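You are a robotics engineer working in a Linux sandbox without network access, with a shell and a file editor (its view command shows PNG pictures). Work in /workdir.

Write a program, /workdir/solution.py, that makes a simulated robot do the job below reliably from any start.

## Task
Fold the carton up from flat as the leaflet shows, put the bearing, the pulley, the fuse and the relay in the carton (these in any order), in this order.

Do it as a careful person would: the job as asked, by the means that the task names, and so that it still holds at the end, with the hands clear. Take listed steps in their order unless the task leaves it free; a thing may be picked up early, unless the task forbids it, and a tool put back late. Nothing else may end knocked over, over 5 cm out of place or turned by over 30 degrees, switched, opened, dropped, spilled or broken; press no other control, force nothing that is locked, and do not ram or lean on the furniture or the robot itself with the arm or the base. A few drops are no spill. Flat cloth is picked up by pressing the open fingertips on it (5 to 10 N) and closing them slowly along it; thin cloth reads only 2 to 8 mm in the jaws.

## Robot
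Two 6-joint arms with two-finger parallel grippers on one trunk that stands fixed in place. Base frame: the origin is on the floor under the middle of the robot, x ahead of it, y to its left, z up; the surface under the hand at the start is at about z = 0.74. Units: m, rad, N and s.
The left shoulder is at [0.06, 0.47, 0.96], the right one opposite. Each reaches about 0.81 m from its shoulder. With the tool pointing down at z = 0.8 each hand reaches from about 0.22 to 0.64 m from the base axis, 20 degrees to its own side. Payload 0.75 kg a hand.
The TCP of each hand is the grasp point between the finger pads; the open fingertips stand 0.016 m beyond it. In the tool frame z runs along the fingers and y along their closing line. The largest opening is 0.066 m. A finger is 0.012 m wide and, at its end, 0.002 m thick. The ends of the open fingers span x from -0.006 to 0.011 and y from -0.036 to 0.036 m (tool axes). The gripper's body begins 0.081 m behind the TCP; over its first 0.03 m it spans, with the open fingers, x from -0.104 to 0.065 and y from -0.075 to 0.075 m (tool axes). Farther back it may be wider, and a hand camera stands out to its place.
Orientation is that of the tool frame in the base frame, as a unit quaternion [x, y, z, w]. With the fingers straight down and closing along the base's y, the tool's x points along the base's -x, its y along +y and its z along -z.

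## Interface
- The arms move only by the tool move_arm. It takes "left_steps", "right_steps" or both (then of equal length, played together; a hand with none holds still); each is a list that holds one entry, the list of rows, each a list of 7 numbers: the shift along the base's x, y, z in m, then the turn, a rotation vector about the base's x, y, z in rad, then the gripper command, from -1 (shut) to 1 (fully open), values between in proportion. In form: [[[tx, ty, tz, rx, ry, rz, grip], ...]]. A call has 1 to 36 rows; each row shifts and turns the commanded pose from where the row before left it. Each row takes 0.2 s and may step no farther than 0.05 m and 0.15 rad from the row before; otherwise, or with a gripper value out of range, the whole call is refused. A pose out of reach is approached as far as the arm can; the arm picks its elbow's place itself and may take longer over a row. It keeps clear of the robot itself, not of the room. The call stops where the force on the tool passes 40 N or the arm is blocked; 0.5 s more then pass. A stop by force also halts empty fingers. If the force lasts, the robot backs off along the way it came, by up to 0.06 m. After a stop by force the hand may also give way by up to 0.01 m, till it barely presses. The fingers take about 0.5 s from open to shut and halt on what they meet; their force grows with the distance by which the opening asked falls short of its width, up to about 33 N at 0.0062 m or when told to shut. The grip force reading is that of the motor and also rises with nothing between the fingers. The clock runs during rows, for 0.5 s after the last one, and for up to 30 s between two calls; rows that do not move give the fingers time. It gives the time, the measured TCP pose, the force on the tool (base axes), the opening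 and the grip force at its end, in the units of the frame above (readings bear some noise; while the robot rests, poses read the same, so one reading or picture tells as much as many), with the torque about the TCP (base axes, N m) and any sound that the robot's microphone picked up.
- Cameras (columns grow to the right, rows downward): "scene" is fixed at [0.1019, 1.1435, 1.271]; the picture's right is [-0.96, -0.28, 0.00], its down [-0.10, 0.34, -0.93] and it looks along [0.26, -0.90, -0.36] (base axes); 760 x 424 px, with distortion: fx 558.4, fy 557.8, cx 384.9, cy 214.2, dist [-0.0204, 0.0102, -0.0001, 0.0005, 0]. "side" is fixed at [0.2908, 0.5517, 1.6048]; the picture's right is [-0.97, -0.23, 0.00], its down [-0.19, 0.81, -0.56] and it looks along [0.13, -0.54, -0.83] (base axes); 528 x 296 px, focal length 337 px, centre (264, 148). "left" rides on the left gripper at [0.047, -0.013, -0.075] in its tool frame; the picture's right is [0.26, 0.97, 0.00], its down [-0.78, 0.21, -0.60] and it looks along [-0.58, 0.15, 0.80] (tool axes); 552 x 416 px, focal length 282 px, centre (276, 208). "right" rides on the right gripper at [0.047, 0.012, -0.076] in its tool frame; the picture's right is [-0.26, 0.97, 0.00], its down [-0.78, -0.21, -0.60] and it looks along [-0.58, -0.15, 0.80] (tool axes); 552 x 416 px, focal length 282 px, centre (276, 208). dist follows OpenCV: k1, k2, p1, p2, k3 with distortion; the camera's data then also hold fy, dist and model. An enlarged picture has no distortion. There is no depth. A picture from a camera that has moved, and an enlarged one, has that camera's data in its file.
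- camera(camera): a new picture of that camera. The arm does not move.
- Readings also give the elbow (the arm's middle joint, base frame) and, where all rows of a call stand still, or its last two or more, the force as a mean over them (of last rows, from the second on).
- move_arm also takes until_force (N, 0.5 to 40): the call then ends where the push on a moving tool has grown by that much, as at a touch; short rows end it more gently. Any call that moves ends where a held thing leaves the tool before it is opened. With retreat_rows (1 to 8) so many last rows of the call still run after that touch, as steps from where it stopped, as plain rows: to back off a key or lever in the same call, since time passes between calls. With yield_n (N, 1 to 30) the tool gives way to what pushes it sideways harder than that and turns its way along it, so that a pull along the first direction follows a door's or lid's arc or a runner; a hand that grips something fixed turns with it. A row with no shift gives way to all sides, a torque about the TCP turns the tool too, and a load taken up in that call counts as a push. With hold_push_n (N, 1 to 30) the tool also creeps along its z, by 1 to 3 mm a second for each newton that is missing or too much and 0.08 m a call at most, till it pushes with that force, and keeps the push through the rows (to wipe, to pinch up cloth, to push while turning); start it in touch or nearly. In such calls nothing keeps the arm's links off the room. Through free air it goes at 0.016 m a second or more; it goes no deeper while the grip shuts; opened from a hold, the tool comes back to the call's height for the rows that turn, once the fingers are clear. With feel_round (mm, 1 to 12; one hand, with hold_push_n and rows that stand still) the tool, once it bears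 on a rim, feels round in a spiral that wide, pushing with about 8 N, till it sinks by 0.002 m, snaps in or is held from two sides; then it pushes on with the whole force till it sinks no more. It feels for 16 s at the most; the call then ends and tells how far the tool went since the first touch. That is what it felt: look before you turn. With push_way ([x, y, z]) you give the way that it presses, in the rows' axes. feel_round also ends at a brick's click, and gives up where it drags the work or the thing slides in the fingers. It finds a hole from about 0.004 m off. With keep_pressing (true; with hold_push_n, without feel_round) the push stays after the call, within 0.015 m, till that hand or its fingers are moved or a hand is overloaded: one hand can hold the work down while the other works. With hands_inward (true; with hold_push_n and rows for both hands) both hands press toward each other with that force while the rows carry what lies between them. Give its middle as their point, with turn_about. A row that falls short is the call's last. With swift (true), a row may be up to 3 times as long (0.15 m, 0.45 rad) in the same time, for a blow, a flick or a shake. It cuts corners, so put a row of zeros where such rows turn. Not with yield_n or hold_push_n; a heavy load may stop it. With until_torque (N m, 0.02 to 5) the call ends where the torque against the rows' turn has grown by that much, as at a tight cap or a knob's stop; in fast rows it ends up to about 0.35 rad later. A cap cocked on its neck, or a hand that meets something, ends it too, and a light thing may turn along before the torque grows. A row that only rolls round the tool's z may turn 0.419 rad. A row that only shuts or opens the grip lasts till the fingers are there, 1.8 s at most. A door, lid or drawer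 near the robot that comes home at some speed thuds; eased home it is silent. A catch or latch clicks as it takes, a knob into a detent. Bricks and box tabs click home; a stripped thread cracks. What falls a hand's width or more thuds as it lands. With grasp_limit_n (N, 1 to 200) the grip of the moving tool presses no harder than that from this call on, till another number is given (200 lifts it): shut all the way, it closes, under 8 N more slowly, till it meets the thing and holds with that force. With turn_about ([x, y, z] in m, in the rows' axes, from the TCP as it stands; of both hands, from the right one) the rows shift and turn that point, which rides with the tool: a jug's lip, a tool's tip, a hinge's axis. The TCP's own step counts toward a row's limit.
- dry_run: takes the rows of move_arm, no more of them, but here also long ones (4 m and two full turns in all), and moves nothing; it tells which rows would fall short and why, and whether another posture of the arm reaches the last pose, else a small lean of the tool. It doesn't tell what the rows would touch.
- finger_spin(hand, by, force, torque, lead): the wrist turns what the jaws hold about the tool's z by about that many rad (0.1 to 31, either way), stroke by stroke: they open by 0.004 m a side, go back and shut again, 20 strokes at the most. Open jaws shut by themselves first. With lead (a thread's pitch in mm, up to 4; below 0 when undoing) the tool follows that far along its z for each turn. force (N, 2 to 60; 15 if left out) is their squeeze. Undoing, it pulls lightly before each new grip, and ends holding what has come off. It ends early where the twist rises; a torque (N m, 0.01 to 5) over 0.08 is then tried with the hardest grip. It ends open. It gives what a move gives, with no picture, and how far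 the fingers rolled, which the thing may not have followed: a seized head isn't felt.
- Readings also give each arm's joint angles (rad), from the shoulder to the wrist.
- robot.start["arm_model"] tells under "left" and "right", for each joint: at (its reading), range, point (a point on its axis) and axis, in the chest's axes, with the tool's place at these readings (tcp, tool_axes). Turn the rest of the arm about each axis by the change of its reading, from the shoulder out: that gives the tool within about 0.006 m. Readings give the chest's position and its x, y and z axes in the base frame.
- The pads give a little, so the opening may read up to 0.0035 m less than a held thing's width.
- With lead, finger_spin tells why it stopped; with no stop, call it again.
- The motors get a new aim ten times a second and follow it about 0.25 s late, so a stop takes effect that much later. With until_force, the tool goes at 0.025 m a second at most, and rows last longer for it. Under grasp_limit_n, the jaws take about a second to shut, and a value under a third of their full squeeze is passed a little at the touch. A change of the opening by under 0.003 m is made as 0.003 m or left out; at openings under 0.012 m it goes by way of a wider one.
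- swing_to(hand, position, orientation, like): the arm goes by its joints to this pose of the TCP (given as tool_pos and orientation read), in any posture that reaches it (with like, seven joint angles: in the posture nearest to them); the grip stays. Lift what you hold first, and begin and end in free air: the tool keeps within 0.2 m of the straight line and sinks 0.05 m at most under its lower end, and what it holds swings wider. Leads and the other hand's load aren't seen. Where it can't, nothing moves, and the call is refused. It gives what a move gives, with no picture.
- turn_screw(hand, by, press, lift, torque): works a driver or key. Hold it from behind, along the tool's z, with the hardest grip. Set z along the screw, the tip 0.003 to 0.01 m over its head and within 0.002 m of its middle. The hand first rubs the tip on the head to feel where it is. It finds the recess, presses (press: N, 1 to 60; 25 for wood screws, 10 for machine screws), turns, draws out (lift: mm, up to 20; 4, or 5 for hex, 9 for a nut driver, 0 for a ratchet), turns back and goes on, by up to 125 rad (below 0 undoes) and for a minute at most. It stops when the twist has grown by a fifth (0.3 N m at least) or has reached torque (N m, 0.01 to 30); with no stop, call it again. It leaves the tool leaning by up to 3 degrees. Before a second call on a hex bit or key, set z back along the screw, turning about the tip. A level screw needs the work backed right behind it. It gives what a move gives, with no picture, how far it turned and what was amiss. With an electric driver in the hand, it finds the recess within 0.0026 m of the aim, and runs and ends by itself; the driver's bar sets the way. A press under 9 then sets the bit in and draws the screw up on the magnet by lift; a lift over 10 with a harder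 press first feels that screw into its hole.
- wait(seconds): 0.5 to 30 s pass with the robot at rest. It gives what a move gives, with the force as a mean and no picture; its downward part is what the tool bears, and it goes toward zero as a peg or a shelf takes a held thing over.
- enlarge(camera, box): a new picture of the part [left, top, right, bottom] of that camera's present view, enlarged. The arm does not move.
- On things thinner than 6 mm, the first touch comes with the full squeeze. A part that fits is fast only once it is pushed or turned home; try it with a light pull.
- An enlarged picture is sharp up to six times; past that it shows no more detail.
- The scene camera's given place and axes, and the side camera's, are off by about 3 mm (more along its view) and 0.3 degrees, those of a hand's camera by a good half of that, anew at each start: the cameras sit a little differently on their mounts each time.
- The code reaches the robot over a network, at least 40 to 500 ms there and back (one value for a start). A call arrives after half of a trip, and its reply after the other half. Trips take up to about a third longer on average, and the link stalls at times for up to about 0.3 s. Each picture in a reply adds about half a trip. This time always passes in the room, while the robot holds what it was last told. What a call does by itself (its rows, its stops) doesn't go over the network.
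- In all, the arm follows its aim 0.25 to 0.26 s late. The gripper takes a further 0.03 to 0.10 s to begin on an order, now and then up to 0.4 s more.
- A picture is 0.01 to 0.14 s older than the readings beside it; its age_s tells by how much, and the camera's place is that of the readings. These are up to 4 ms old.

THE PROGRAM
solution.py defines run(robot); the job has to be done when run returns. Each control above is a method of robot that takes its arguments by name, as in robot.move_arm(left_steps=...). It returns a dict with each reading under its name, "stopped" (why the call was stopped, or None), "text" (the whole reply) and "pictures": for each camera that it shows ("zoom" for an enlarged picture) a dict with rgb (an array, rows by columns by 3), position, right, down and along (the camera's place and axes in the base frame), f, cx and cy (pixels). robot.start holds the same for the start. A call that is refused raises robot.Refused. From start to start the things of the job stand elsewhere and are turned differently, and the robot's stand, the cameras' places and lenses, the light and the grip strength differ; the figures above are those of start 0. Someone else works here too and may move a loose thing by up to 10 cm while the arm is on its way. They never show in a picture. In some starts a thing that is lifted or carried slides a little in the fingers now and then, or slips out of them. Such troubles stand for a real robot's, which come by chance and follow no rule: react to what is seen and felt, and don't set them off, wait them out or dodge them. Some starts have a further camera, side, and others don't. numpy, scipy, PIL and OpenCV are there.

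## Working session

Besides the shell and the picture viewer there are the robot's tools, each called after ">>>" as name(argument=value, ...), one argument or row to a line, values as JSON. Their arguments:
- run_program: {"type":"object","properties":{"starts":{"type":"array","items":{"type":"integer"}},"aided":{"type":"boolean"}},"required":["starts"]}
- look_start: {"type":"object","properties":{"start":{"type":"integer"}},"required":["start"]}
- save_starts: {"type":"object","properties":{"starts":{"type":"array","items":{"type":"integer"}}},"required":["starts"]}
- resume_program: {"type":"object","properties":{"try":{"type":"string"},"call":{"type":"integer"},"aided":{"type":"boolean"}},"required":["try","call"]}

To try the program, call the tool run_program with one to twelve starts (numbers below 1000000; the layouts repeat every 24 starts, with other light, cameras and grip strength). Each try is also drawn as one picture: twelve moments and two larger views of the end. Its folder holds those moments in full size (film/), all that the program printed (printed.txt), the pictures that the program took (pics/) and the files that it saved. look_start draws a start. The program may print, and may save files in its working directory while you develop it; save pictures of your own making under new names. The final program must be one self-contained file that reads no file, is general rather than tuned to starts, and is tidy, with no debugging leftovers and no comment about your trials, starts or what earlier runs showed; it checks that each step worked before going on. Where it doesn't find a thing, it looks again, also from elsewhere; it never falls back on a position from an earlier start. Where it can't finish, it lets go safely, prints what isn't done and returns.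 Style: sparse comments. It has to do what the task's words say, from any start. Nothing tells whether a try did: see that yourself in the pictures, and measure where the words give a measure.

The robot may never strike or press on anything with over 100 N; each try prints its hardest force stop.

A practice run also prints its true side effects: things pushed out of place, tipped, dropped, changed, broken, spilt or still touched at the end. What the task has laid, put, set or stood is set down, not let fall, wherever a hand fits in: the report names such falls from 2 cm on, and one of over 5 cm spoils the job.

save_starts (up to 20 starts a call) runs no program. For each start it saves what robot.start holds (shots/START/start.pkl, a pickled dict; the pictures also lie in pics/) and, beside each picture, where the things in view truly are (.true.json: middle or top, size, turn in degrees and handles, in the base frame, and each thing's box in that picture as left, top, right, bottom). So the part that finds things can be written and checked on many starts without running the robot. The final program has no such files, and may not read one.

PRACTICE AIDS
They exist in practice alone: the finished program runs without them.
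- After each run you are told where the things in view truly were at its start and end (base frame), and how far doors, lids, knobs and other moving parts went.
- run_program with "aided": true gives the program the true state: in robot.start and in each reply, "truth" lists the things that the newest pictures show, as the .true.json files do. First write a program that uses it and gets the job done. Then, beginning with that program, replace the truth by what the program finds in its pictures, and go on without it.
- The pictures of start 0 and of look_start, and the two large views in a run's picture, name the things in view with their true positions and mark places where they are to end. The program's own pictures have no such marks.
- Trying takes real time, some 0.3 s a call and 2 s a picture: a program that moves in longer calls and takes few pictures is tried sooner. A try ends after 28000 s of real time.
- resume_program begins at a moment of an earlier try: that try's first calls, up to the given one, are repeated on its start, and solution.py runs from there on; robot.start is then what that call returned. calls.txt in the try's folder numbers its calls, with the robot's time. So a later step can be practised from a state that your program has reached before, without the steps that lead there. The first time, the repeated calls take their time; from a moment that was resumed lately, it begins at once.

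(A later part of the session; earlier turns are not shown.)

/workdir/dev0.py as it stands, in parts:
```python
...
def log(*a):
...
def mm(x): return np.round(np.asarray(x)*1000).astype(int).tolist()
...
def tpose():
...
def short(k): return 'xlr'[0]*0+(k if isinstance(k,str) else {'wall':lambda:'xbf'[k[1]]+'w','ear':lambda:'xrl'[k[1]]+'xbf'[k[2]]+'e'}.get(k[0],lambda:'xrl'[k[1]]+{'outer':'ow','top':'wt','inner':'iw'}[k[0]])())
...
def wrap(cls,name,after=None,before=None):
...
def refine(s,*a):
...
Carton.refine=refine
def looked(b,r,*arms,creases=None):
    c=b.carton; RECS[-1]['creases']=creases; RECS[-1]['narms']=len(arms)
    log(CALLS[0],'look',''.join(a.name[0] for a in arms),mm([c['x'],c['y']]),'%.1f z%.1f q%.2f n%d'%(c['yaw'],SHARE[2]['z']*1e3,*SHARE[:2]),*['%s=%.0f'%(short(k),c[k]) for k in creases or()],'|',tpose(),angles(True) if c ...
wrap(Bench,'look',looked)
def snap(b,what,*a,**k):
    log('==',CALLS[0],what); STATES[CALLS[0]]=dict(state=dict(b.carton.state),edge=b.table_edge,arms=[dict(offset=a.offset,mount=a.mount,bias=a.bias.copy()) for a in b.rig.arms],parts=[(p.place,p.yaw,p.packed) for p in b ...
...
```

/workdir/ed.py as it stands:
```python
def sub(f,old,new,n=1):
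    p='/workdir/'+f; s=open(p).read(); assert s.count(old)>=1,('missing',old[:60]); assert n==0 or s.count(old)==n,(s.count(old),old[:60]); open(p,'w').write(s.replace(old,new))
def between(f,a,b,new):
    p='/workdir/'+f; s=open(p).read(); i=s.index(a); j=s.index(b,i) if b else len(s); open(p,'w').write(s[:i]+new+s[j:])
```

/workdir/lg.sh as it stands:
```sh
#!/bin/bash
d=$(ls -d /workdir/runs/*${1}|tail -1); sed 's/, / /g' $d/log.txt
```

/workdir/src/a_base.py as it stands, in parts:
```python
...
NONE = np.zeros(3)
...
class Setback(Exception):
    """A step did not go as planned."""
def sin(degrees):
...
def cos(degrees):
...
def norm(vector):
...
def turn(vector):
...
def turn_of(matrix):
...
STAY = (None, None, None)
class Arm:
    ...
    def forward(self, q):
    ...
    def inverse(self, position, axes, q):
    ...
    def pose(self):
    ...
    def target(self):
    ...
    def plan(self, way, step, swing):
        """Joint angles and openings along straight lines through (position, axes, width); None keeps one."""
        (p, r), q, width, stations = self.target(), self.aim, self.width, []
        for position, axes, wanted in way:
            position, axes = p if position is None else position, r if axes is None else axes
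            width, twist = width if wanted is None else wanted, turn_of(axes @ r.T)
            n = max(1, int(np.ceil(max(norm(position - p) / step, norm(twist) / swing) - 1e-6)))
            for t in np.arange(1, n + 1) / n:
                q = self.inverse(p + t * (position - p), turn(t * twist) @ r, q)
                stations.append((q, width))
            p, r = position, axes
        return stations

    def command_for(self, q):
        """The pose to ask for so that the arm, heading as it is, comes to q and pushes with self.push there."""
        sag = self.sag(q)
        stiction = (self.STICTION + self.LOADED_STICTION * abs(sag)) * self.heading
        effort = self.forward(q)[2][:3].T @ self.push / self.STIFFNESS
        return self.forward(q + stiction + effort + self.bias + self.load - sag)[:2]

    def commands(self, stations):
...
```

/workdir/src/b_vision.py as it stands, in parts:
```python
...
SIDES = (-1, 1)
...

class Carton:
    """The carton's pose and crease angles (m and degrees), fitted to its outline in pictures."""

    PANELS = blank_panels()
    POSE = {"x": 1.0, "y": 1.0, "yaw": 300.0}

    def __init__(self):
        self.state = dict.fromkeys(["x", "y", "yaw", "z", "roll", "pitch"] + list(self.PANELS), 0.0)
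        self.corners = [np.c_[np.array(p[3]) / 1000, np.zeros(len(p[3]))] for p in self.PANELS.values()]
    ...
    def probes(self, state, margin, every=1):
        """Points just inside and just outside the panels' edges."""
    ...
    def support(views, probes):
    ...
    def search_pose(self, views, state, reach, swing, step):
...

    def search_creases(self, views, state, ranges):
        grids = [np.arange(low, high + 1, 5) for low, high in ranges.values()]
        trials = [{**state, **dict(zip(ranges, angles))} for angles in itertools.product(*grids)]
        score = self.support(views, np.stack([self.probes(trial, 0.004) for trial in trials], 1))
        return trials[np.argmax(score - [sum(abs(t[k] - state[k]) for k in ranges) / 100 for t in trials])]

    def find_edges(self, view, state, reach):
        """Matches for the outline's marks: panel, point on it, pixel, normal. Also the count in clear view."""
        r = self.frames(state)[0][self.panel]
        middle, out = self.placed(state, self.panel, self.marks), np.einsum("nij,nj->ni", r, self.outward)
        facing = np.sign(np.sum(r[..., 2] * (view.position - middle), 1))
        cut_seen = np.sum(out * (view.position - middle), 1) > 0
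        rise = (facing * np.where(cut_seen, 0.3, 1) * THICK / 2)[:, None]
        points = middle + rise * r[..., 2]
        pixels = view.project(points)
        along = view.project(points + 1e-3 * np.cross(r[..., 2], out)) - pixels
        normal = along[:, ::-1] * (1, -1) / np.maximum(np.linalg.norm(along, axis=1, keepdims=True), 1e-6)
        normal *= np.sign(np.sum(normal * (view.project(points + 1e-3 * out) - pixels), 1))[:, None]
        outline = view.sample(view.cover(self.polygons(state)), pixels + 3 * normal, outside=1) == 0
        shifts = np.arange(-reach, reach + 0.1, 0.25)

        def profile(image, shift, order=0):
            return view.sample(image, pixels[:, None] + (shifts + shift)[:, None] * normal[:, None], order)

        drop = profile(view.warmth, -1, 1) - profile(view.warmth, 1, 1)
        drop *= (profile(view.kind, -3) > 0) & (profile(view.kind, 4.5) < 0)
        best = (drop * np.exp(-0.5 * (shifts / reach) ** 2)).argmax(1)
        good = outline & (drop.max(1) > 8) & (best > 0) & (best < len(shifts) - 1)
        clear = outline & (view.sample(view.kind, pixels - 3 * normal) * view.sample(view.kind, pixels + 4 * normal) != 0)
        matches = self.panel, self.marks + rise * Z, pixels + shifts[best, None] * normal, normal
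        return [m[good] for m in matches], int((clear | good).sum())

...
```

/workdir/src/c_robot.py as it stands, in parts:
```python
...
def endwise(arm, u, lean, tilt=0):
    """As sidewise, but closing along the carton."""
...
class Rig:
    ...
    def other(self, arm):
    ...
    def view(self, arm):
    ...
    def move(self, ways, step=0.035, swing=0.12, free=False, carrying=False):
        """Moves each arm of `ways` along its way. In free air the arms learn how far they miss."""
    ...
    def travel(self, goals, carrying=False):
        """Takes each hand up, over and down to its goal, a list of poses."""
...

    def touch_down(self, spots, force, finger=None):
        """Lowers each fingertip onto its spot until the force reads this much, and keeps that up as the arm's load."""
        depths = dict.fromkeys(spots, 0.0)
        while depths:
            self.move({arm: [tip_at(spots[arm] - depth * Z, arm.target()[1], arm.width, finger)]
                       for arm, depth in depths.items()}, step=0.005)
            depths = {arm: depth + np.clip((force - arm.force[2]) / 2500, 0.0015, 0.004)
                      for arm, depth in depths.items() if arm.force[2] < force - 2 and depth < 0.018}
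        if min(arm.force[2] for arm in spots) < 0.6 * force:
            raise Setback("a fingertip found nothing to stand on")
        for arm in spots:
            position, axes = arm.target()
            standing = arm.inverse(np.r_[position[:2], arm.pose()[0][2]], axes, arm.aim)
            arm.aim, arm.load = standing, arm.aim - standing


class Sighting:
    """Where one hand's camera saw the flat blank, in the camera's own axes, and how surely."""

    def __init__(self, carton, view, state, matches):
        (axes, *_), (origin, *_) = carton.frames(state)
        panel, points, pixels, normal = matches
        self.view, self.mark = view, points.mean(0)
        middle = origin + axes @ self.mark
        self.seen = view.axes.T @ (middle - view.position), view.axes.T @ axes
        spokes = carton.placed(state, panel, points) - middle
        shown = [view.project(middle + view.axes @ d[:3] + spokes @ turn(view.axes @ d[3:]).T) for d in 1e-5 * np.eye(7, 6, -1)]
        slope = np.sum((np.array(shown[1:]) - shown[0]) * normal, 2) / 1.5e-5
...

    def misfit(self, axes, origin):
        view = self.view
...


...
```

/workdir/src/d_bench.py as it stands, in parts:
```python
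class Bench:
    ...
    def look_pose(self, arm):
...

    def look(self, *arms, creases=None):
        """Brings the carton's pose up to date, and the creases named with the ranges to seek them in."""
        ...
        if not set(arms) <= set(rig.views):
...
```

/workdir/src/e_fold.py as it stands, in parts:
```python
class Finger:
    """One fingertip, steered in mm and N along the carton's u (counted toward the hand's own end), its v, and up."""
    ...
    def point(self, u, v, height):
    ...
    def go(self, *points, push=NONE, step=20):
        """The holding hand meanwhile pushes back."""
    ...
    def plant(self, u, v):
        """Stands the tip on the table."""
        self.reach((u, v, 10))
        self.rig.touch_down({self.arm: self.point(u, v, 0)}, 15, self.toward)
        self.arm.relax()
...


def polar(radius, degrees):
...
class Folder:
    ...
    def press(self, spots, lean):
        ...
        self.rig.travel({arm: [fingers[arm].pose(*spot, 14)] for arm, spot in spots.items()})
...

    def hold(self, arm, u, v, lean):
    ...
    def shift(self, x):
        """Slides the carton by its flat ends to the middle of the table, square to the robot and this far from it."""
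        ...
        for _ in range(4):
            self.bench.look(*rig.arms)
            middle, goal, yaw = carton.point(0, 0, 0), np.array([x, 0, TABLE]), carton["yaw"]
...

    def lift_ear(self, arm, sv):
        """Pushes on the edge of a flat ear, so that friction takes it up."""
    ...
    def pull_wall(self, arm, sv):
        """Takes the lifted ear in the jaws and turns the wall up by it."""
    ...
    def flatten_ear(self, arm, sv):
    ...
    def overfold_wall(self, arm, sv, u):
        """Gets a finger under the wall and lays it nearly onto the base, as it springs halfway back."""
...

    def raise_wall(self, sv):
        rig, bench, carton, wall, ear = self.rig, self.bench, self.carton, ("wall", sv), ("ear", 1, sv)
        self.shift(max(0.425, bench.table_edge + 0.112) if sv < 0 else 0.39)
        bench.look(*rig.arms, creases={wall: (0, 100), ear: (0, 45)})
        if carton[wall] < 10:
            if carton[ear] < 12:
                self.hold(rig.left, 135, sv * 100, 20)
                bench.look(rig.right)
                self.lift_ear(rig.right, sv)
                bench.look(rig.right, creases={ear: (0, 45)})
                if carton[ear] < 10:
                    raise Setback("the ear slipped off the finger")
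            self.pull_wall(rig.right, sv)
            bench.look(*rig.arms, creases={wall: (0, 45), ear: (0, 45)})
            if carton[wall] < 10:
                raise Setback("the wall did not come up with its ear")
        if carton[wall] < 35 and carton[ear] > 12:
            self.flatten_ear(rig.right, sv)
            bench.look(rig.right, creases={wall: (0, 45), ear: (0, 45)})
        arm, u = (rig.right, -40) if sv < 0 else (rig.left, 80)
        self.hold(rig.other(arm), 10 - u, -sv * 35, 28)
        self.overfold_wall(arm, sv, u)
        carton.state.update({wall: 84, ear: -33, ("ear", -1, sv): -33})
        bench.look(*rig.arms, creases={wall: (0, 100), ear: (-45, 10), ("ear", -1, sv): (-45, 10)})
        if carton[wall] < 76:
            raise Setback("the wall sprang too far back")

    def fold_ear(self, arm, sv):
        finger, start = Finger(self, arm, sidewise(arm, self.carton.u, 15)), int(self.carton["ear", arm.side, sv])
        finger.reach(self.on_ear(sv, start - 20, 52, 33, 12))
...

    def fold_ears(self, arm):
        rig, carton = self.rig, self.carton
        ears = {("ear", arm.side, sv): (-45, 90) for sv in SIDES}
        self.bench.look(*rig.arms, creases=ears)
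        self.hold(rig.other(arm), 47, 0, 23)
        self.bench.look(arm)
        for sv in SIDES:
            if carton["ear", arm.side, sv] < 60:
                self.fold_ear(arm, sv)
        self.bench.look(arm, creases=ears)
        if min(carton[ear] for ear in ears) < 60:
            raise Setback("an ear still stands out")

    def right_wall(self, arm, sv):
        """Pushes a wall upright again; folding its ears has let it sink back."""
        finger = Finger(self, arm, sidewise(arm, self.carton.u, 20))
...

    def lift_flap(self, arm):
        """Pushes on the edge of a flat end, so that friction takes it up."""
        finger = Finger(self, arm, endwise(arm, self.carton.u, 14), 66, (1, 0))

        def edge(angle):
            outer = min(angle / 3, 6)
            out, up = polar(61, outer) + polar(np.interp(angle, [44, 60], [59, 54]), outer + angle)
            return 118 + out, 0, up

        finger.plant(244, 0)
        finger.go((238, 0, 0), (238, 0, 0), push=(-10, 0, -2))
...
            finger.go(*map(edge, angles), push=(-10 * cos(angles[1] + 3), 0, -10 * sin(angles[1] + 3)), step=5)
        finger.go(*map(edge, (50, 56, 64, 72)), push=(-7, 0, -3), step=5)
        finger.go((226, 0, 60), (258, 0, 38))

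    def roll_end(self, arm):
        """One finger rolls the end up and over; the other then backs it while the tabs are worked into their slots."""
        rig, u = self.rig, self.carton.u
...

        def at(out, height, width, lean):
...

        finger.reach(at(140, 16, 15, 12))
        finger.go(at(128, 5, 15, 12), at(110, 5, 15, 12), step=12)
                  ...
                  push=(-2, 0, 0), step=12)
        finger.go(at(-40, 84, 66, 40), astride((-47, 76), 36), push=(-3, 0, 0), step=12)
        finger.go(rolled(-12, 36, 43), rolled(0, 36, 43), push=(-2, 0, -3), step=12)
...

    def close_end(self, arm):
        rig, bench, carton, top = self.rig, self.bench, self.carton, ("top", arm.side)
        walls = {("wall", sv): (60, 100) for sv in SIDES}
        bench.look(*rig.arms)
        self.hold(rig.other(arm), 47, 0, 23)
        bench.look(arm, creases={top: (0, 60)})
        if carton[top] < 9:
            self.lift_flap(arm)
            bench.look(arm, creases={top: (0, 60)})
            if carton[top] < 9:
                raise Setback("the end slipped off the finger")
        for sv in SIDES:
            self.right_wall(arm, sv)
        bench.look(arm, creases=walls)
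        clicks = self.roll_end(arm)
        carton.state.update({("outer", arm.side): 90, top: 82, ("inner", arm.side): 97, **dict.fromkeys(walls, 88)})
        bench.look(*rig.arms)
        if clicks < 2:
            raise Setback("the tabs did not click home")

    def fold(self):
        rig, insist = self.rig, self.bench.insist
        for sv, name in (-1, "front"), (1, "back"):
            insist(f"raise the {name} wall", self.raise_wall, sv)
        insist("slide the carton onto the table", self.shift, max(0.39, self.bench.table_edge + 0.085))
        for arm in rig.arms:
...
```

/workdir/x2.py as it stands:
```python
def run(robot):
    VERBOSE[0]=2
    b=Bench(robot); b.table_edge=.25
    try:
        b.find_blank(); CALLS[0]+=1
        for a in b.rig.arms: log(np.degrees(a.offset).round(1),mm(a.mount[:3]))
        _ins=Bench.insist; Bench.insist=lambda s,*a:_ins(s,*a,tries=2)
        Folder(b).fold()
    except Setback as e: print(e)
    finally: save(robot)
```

```bash
cd /workdir && python3 - <<'E'
from ed import *
f='src/a_base.py'
between(f,"            position, axes = p if position is None","        return stations",'''            position, axes = p if position is None else position, r if axes is None else axes
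            wanted, twist = width if wanted is None else wanted, turn_of(axes @ r.T)
            n = max(1, int(np.ceil(max(norm(position - p) / step, norm(twist) / swing) - 1e-6)))
            for t in np.arange(1, n + 1) / n:
                q = self.inverse(p + t * (position - p), turn(t * twist) @ r, q)
                stations.append((q, width + t * (wanted - width)))
            p, r, width = position, axes, wanted
''')
sub(f,'''        effort = self.forward(q)[2][:3].T @ self.push / self.STIFFNESS
        return self.forward(q + stiction + effort + self.bias + self.load - sag)[:2]
''','''        return self.forward(q + stiction + self.effort(q) + self.bias + self.load - sag)[:2]
''')
sub(f,'''    def command_for''','''    def effort(self, q):
        return self.forward(q)[2][:3].T @ self.push / self.STIFFNESS

    def command_for''')
f='src/c_robot.py'
between(f,"    def touch_down","class Sighting",'''    def touch_down(self, poses, force):
        """Lowers the hands to these poses and pushes down until the force reads this much; that stays on as their load."""
        ways = {arm: [pose] for arm, pose in poses.items()}
        while ways:
            for arm in ways:
                arm.push = arm.push - np.clip(force - arm.force[2], 3, 7) * Z
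            self.move(ways, step=0.005)
            ways = {arm: [STAY] for arm in ways if arm.force[2] < force - 2 and norm(arm.push) < 45}
        for arm in poses:
            if arm.force[2] < 0.6 * force:
                raise Setback("a fingertip found nothing to stand on")
            position, axes = arm.target()
            standing = arm.inverse(np.r_[position[:2], arm.pose()[0][2]], axes, arm.aim)
            arm.aim, arm.load, arm.push = standing, arm.aim + arm.effort(arm.aim) - standing, NONE


''')
f='src/b_vision.py'
between(f,"    def search_creases","    def find_edges",'''    def search_creases(self, views, state, choices):
        """The state with the best of these settings of its creases."""
        trials = [{**state, **choice} for choice in choices]
        score = self.support(views, np.stack([self.probes(trial, 0.004) for trial in trials], 1))
        return trials[np.argmax(score - [sum(abs(c[key] - state[key]) for key in c) / 100 for c in choices])]

''')
sub(f,'''class Carton:''','''def between(crease, low, high):
    return [{crease: angle} for angle in range(low, high + 1, 5)]


class Carton:''')
f='src/d_bench.py'
between(f,"    def look(self",None,'''    def look(self, arms, *doubts):
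        """Brings the carton's pose up to date, and the creases in doubt; each doubt lists the settings to try."""
        rig, carton = self.rig, self.carton
        if not set(arms) <= set(rig.views):
            rig.travel({arm: [self.look_pose(arm)] for arm in arms})
            rig.views = {arm: rig.view(arm) for arm in arms}
        views, creases = [rig.views[arm] for arm in arms], {key: 20 for choices in doubts for key in choices[0]}
        freedom = {**carton.POSE, **dict.fromkeys(list(carton.PANELS)[1:], 3), **creases, "z": 0.001, "roll": 0.4, "pitch": 0.4}
        for reach, swing in (0.02, 8), (0.13, 45):
            state = carton.state
            for again in False, True:
                for choices in doubts:
                    state = carton.search_creases(views, state, choices)
                if not again:
                    state = carton.refine(views, carton.search_pose(views, state, reach, swing, 0.01), carton.POSE, (16, 8, 5))[0]
            state, _, share = carton.refine(views, state, freedom, (8, 5, 3, 3))
            if share > 0.7:
                carton.state.update({key: state[key] for key in [*carton.POSE, *creases]})
                return
        raise Setback("the carton is not where it was looked for")
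''')
f='src/e_fold.py'
sub(f,"self.rig.touch_down({self.arm: self.point(u, v, 0)}, 15, self.toward)","self.rig.touch_down({self.arm: self.pose(u, v, 0)}, 15)")
sub(f,"self.rig.touch_down({arm: fingers[arm].point(*spot, 2) for arm, spot in spots.items()}, 17)","self.rig.touch_down({arm: fingers[arm].pose(*spot, 2) for arm, spot in spots.items()}, 17)")
sub(f,"self.bench.look(*rig.arms)","self.bench.look(rig.arms)")
between(f,"    def raise_wall","    def fold_ear(",'''    def raise_wall(self, sv):
        rig, look, carton, wall, ear = self.rig, self.bench.look, self.carton, ("wall", sv), ("ear", 1, sv)
        right, doubts = [rig.right], (between(wall, 0, 100), between(ear, -45, 45))
        look(rig.arms, *doubts)
        self.shift(max(0.425, self.bench.table_edge + 0.112) if sv < 0 else 0.39)
        if carton[wall] < 9:
            if carton[ear] < 11:
                self.hold(rig.left, 135, sv * 100, 20)
                look(right)
                self.lift_ear(rig.right, sv)
                look(right, between(ear, 0, 45))
                if carton[ear] < 9:
                    raise Setback("the ear slipped off the finger")
            self.pull_wall(rig.right, sv)
            look(rig.arms, between(wall, 0, 45), between(ear, 0, 45))
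            if carton[wall] < 9:
                raise Setback("the wall did not come up with its ear")
        if carton[wall] < 35 and carton[ear] > 12:
            self.flatten_ear(rig.right, sv)
            look(right, between(wall, 0, 45), between(ear, 0, 45))
        arm, u = (rig.right, -40) if sv < 0 else (rig.left, 80)
        self.hold(rig.other(arm), 10 - u, -sv * 35, 28)
        self.overfold_wall(arm, sv, u)
        carton.state.update({wall: 84, ear: -33, ("ear", -1, sv): -33})
        look(rig.arms, *doubts, between(("ear", -1, sv), -45, 10))
        if carton[wall] < 76:
            raise Setback("the wall sprang too far back")

''')
between(f,"    def fold_ears","    def right_wall",'''    def fold_ears(self, arm):
        rig, look, carton = self.rig, self.bench.look, self.carton
        doubts = [between(("ear", arm.side, sv), -45, 85) for sv in SIDES]
        look(rig.arms, *doubts)
        self.hold(rig.other(arm), 47, 0, 23)
        look([arm])
        for sv in SIDES:
            if carton["ear", arm.side, sv] < 50:
                self.fold_ear(arm, sv)
        look([arm], *doubts)
        if min(carton["ear", arm.side, sv] for sv in SIDES) < 50:
            raise Setback("an ear still stands out")
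        carton.state.update({("ear", arm.side, sv): 80 for sv in SIDES})

''')
between(f,"    def lift_flap","    def roll_end",'''    def lift_flap(self, arm):
        """Pushes on the edge of a flat end, so that friction takes it up, and curls it."""
        finger, start = Finger(self, arm, endwise(arm, self.carton.u, 14), 66, (1, 0)), self.carton["top", arm.side]

        def edge(angle):
            outer = min(max(angle - start, 0) / 3, 6)
            out, up = polar(61, outer) + polar(np.interp(angle, [44, 60], [59, 54]), outer + angle)
            return 118 + out, 0, up

        finger.plant(244, 0)
        finger.go(*[edge(max(start - 5, 0))] * 2, push=(-10, 0, -2))
        for angles in (2, 5, 8, 12, 16), (20, 24, 28), (33, 38, 44):
            push = -10 * cos(angles[1] + 3), 0, -10 * sin(angles[1] + 3)
            finger.go(*[edge(max(start - 5, angle)) for angle in angles], push=push, step=5)
        finger.go(*map(edge, (50, 56, 64)), push=(-7, 0, -3), step=5)
        finger.go((226, 0, 56), (258, 0, 38))

''')
between(f,"        finger.reach(at(140, 16","        finger.go(at(-40, 84",'''        if self.carton["outer", arm.side] < 25:
            edge = polar(61, self.carton["outer", arm.side]) + polar(59, self.carton["outer", arm.side] + self.carton["top", arm.side])
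            lean, below = np.interp(edge[1], [14, 30], [12, 33]), np.array([-3, -11])
            finger.reach(at(edge[0] + 20, max(edge[1] - 11, 12), 15, lean))
            finger.go(at(*edge + below, 15, lean), step=8)
            arc = np.linspace(np.degrees(np.arctan2(edge[1], edge[0])), 48, 5)[1:]
            finger.go(*[at(*polar(113, a) + below, np.interp(a, [28, 48], [15, 50]), max(lean, 0.73 * a)) for a in arc],
                      push=(-2, 0, 0), step=8)
        else:
            finger.reach(at(50, 90, 66, 40))
        finger.go(at(40, 86, 66, 40), at(-20, 86, 66, 40), push=(-2, 0, 0), step=12)
''')
between(f,"    def close_end","    def fold(",'''    def close_end(self, arm):
        rig, look, carton = self.rig, self.bench.look, self.carton
        outer, top, inner = ((name, arm.side) for name in ("outer", "top", "inner"))
        shapes = [(0, angle, 0) for angle in range(0, 61, 5)] + [(a, 72, 37) for a in range(20, 76, 5)] + [(90, 82, 97)]
        shapes, curled = [dict(zip((outer, top, inner), shape)) for shape in shapes], between(top, 0, 60)
        look(rig.arms, shapes)
        self.hold(rig.other(arm), 47, 0, 23)
        if carton[outer] < 15:
            carton.state.update({outer: 0, inner: 0})
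            look([arm], curled)
            if carton[top] < 18:
                self.lift_flap(arm)
                look([arm], curled)
                if carton[top] < 14:
                    raise Setback("the end slipped off the finger")
        for sv in SIDES:
            self.right_wall(arm, sv)
        look([arm], *[between(("wall", sv), 70, 95) for sv in SIDES])
        clicks = self.roll_end(arm)
        look(rig.arms, shapes)
        if clicks < 2:
            raise Setback("the tabs did not click home")
        carton.state.update(shapes[-1])

''')
f='dev0.py'
between(f,"def looked","def snap",'''def looked(b,r,arms,*doubts):
    c=b.carton; creases=[k for d in doubts for k in d[0]]; RECS[-1]['doubts']=doubts; RECS[-1]['narms']=len(arms)
    log(CALLS[0],'look',''.join(a.name[0] for a in arms),mm([c['x'],c['y']]),'%.1f z%.1f q%.2f n%d'%(c['yaw'],SHARE[2]['z']*1e3,*SHARE[:2]),*['%s=%.0f'%(short(k),c[k]) for k in creases],'|',tpose(),angles(True) if creases else '')
wrap(Bench,'look',looked)
''')
E
./mk.sh x2.py
```

```text
(no output)
```

>>> run_program(
  starts=[4],
  aided=true,
)

```text
start 4: the program ran to its end; ended at 346 s after 184 calls; force stops 1, the hardest at 40 N; side effects: none; picture: runs/046_start4/film.png
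truly, at the start (base frame, m): carton middle [0.412, -0.015, 0.741], turned -88.0 degrees; bearing middle [0.458, 0.274, 0.75], turned 107.0 degrees; carton inside top [0.416, -0.014, 0.743], turned -88.0 degrees; pulley middle [0.488, 0.381, 0.755], turned 166.0 degrees; fuse middle [0.283, -0.354, 0.754], turned 149.0 degrees; relay middle [0.627, -0.362, 0.756], turned 27.0 degrees; carton left front ear middle [0.302, 0.131, 0.741], turned to 0.0 degrees (shut 90.0, open 0.0); carton left outer wall middle [0.407, 0.133, 0.741], turned to 0.0 degrees (shut 90.0, open 0.0); carton left wall top middle [0.405, 0.165, 0.741], turned to 0.0 degrees (shut 90.0, open 0.0); carton left inner wall middle [0.404, 0.197, 0.741], turned to 0.0 degrees (shut 90.0, open 0.0); carton right front ear middle [0.314, -0.168, 0.741], turned to 0.0 degrees (shut 90.0, open 0.0); carton front wall middle [0.307, -0.019, 0.741], turned to 0.0 degrees (shut 90.0, open 0.0); carton right outer wall middle [0.418, -0.162, 0.741], turned to 0.0 degrees (shut 90.0, open 0.0); carton right wall top middle [0.42, -0.194, 0.741], turned to 0.0 degrees (shut 90.0, open 0.0); carton right inner wall middle [0.421, -0.226, 0.741], turned to 0.0 degrees (shut 90.0, open 0.0); carton left back ear middle [0.511, 0.139, 0.741], turned to 0.0 degrees (shut 90.0, open 0.0)
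truly, at the end (base frame, m): carton middle [0.449, -0.02, 0.741], turned -111.0 degrees; bearing middle [0.459, 0.274, 0.75], turned 108.0 degrees; carton inside top [0.453, -0.022, 0.743], turned -111.0 degrees; pulley middle [0.488, 0.381, 0.755], turned 166.0 degrees; fuse middle [0.283, -0.354, 0.754], turned 149.0 degrees; relay middle [0.627, -0.362, 0.756], turned 27.0 degrees; carton right inner wall middle [0.372, -0.218, 0.743], turned to 1.0 degrees (shut 90.0, open 0.0); carton left front ear middle [0.436, 0.145, 0.769], turned to 4.5 degrees (shut 90.0, open 0.0); carton right wall top middle [0.384, -0.188, 0.742], turned to 0.8 degrees (shut 90.0, open 0.0); carton right back ear middle [0.49, -0.189, 0.768], turned to -38.5 degrees (shut 90.0, open 0.0); carton left inner wall middle [0.526, 0.177, 0.743], turned to 1.2 degrees (shut 90.0, open 0.0); carton right outer wall middle [0.396, -0.158, 0.742], turned to 0.6 degrees (shut 90.0, open 0.0); carton left wall top middle [0.514, 0.147, 0.742], turned to 1.2 degrees (shut 90.0, open 0.0); carton left outer wall middle [0.503, 0.117, 0.742], turned to 0.0 degrees (shut 90.0, open 0.0); carton right front ear middle [0.308, -0.118, 0.77], turned to -37.2 degrees (shut 90.0, open 0.0); carton left back ear middle [0.587, 0.083, 0.768], turned to -22.5 degrees (shut 90.0, open 0.0)
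truly, parts that move: carton left front ear turns from 90 (shut) to 0 (open) degrees: 0 at the start, -75.8 to 4.7 on the way, 4.5 at the end; carton left outer wall turns from 90 (shut) to 0 (open) degrees: 0 at the start, -0.2 to 0.8 on the way, 0 at the end; carton left wall top turns from 90 (shut) to 0 (open) degrees: 0 at the start, -0.1 to 1.3 on the way, 1.2 at the end; carton left inner wall turns from 90 (shut) to 0 (open) degrees: 0 at the start, 0 to 1.3 on the way, 1.2 at the end; carton right front ear turns from 90 (shut) to 0 (open) degrees: 0 at the start, -75.8 to 47.8 on the way, -37.2 at the end; carton front wall turns from 90 (shut) to 0 (open) degrees: 0 at the start, 0 to 160.6 on the way, 92.4 at the end; carton right outer wall turns from 90 (shut) to 0 (open) degrees: 0 at the start, -2.3 to 0.9 on the way, 0.6 at the end; carton right wall top turns from 90 (shut) to 0 (open) degrees: 0 at the start, 0 to 1 on the way, 0.8 at the end
raise the front wall: stopped in row 2 (left hand): the force on the tool passed its limit at 40 N (the readings are from after the stop)
fold the left ears in: an ear still stands out
fold the left ears in: the left hand does not reach [0.58 0.1  0.86]
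gave up trying to fold the left ears in
```

```bash
cd /workdir && ./lg.sh | grep -E 'press|plant|PRINT|STOP|overfold' ; ./lg.sh | sed -n '/roll the left/,$p' | sed -E 's/ (lbe|lfe|rbe|rfe)=[78][0-9]//g'
```

```text
  press l z6.0 F[-6 7 24] r0.42 r z3.4 F[-7 -8 22] r0.41
  press l z5.9 F[-4 7 24] r0.37
  plant [196 -103 0] ground -0.7 F 13
  press l z7.1 F[-10 8 18] r0.51
STOP 68 stopped in row 2 (left hand): the force on the tool passed its limit at 40 N (the readings are from after the stop); the commanded pose is now the measured one
PRINT raise the front wall: stopped in row 2 (left hand): the force on the tool passed its limit at 40 N (the readings are from after the stop)
  press l z5.6 F[-10 7 21] r0.46 r z3.6 F[-20 -16 30] r0.47
  press l z7.1 F[-6 6 16] r0.52
94 overfold_wall right -1 -40  | 
  press l z5.7 F[-6 7 22] r0.44 r z3.6 F[-11 -11 22] r0.42
  press l z6.0 F[-11 8 19] r0.51
  plant [195 98 0] ground -0.5 F 17
  press r z1.9 F[-3 -5 18] r0.52
148 overfold_wall left 1 80  | 
  press l z5.9 F[-8 8 24] r0.41 r z3.5 F[-6 -7 22] r0.40
  press r z2.9 F[-8 -10 16] r0.48
PRINT fold the left ears in: an ear still stands out
  press r z3.0 F[-8 -9 16] r0.48
PRINT fold the left ears in: the left hand does not reach [0.58 0.1  0.86]
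PRINT gave up trying to fold the left ears in
```

```bash
cd /workdir && ls && wc -l src/*.py dev0.py x2.py && cat src/a_base.py
```

```text
__pycache__
am4.py
cal.pkl
com.py
dev0.py
dv.py
ed.py
fit0.py
kin0.py
lg.sh
lib1.py
mk.sh
mont.py
old
p5.py
pics
rect.py
runs
s1.py
s10.py
s11.py
s12.py
s2.py
s3.py
s4.py
s5.py
s6.py
s7.py
s8.py
s9.py
shots
solution.py
src
start0
tr.py
v
x1.py
x2.py
  194 src/a_base.py
  315 src/b_vision.py
  146 src/c_robot.py
   85 src/d_bench.py
  305 src/e_fold.py
   84 dev0.py
   10 x2.py
 1139 total
"""Folds a roll-end tray carton from its flat blank and puts four parts in it."""
import itertools
import re

import cv2
import numpy as np
from scipy.ndimage import map_coordinates
from scipy.optimize import least_squares
from scipy.spatial.transform import Rotation

X, Y, Z = np.eye(3)
NONE = np.zeros(3)
TABLE = 0.74
OPEN = 0.066
ALOFT = np.array([-np.inf, -np.inf, TABLE + 0.125])


class Setback(Exception):
    """A step did not go as planned."""


def sin(degrees):
    return np.sin(np.radians(degrees))


def cos(degrees):
    return np.cos(np.radians(degrees))


def tan(degrees):
    return np.tan(np.radians(degrees))


def norm(vector):
    return float(np.linalg.norm(vector))


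def unit(vector):
    return np.asarray(vector, float) / max(norm(vector), 1e-9)


def turn(vector):
    return Rotation.from_rotvec(vector).as_matrix()


def turn_of(matrix):
    return Rotation.from_matrix(matrix).as_rotvec()


def tool_axes(along, closing):
    z = unit(along)
    y = unit(closing - (closing @ z) * z)
    return np.column_stack([np.cross(y, z), y, z])


def fingertip(axes, width, finger):
    """From the TCP to the end of the finger on the side of the vector `finger`, or to the middle."""
    side = 0 if finger is None else np.sign(axes[:, 1] @ finger)
    return axes @ [0.003, side * width / 2, 0.016]


def tip_at(point, axes, width, finger=None):
    return point - fingertip(axes, width, finger), axes, width


STAY = (None, None, None)


class Arm:
    """Kinematics of one arm, and commands that allow for its soft, sticky joints."""

    JOINTS = [0, 1, 3, 4, 5, 6]
    STICTION = np.array([1.7, 0, 6, 2.5, 3.8, 2.5]) / 1000
    LOADED_STICTION = np.array([0, 0.75, 0, 0, 0, 0])
    STIFFNESS = np.array([90, 250, 270, 60, 90, 10.0])
    SAG = np.array([0, 2.26, 2.05, 2.5, 3, 0]) / 1000
    MOST_LOAD = np.array([0.05, 0.012, 0.012, 0.02, 0.02, 0.02])

    def __init__(self, start, name):
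        model = start["arm_model"][name]
        chest, origin = np.array(start["chest axes"]).T, np.array(start["chest position"])
        self.name, self.side = name, 1 if name == "right" else -1
        self.home = np.array(model["at"])[self.JOINTS]
        self.limits = np.array(model["range"])[self.JOINTS]
        self.points = np.array(model["point"])[self.JOINTS] @ chest.T + origin
        self.axes = np.array([unit(chest @ model["axis"][j]) for j in self.JOINTS])
        self.tcp = chest @ model["tcp"] + origin
        self.tool = Rotation.from_matrix(chest @ np.array(model["tool_axes"]).T).as_matrix()
        self.offset, self.mount = np.zeros(6), np.zeros(6)
        self.bias, self.heading = np.zeros(6), np.zeros(6)
        self.relax()
        self.read(start)
        self.aim, self.width = self.q.copy(), OPEN
        self.command = self.forward(self.q - self.sag(self.q))[:2]

    def read(self, reply):
        position = np.array(reply[self.name + "_tool_pos"])
        axes = Rotation.from_quat(reply[self.name + "_orientation"]).as_matrix()
        self.reading = position, axes
        self.opening = reply[self.name + "_opening"]
        self.force = np.array(reply[self.name + "_ft_force"])
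        # The pose reads finer than the joint angles do.
        q = np.array(reply[self.name + "_joint angles"])[self.JOINTS]
        p, r, jacobian, _ = self.forward(q)
        weight = np.repeat([1e4, 1e3], 3)
        a, miss = jacobian * weight[:, None], np.r_[position - p, turn_of(axes @ r.T)] * weight
        self.q = q + np.linalg.solve(a.T @ a + np.eye(6) / 0.002 ** 2, a.T @ miss)

    def forward(self, q):
        r, t, axes, points = np.eye(3), NONE, [], []
        for axis, point, step in zip(self.axes, self.points, turn(self.axes * (q - self.home)[:, None])):
            axes.append(r @ axis)
            points.append(r @ point + t)
            r, t = r @ step, t + r @ (point - step @ point)
        p, axes, points = r @ self.tcp + t, np.array(axes), np.array(points)
        return p, r @ self.tool, np.vstack([np.cross(axes, p - points).T, axes.T]), points

    def inverse(self, position, axes, q):
        weight = np.repeat([1, 0.2], 3)
        for _ in range(60):
            p, r, jacobian, _ = self.forward(q + self.offset)
            a, miss = jacobian * weight[:, None], np.r_[position - p, turn_of(axes @ r.T)] * weight
            if norm(miss) < 1e-4:
                break
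            step = np.linalg.solve(a.T @ a + 1e-4 * np.eye(6), a.T @ miss)
            q = np.clip(q + step / max(1, abs(step).max() / 0.3), *self.limits.T)
        if norm(miss) > 1e-3:
            raise Setback(f"the {self.name} hand does not reach {np.round(position, 2)}")
        return q

    def sag(self, q):
        p, r, jacobian, points = self.forward(q)
        torque = np.zeros(6)
        for mass, centre, n in (0.8, points[1:3].mean(0), 2), (0.9, points[3], 3), (0.9, p - 0.11 * r[:, 2], 6):
            torque[:n] += np.sum(jacobian[3:].T[:n] * np.cross(centre - points[:n], -9.81 * mass * Z), 1)
        return torque * self.SAG

    def pose(self):
        return self.forward(self.q + self.offset)[:2]

    def target(self):
        return self.forward(self.aim + self.offset)[:2]

    def tip(self, finger=None):
        position, axes = self.pose()
        return position + fingertip(axes, self.opening, finger)

    def stretch(self, position, axes):
        """Distance from the shoulder to the wrist at this pose of the tool."""
        return norm(position - 0.2 * axes[:, 2] - self.points[1])

    def relax(self):
        self.push, self.load, self.holding = NONE, np.zeros(6), False

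    def learn(self, moved):
        """Makes up for the miss after a move in free air. A gross one means that the robot has changed its command."""
        if norm(self.pose()[0] - self.target()[0]) > 0.009:
            self.command = self.command_for(self.q)
        else:
            self.bias += 0.2 * moved * np.clip(self.aim - self.q, -0.008, 0.008)

    def strain(self):
        """Leans harder into a load that holds the hand back."""
        self.load = np.clip(self.load + 0.5 * (self.aim - self.q), -self.MOST_LOAD, self.MOST_LOAD)

    def plan(self, way, step, swing):
        """Joint angles and openings along straight lines through (position, axes, width); None keeps one."""
        (p, r), q, width, stations = self.target(), self.aim, self.width, []
        for position, axes, wanted in way:
            position, axes = p if position is None else position, r if axes is None else axes
            wanted, twist = width if wanted is None else wanted, turn_of(axes @ r.T)
            n = max(1, int(np.ceil(max(norm(position - p) / step, norm(twist) / swing) - 1e-6)))
            for t in np.arange(1, n + 1) / n:
                q = self.inverse(p + t * (position - p), turn(t * twist) @ r, q)
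                stations.append((q, width + t * (wanted - width)))
            p, r, width = position, axes, wanted
        return stations

    def effort(self, q):
        return self.forward(q)[2][:3].T @ self.push / self.STIFFNESS

    def command_for(self, q):
        """The pose to ask for so that the arm, heading as it is, comes to q and pushes with self.push there."""
        sag = self.sag(q)
        stiction = (self.STICTION + self.LOADED_STICTION * abs(sag)) * self.heading
        return self.forward(q + stiction + self.effort(q) + self.bias + self.load - sag)[:2]

    def commands(self, stations):
        last, poses = self.aim.copy(), []
        for q, _ in stations:
            moved = abs(q - last) > 0.0015
            self.heading[moved], last[moved] = np.sign(q - last)[moved], q[moved]
            poses.append(self.command_for(q))
        return poses
```

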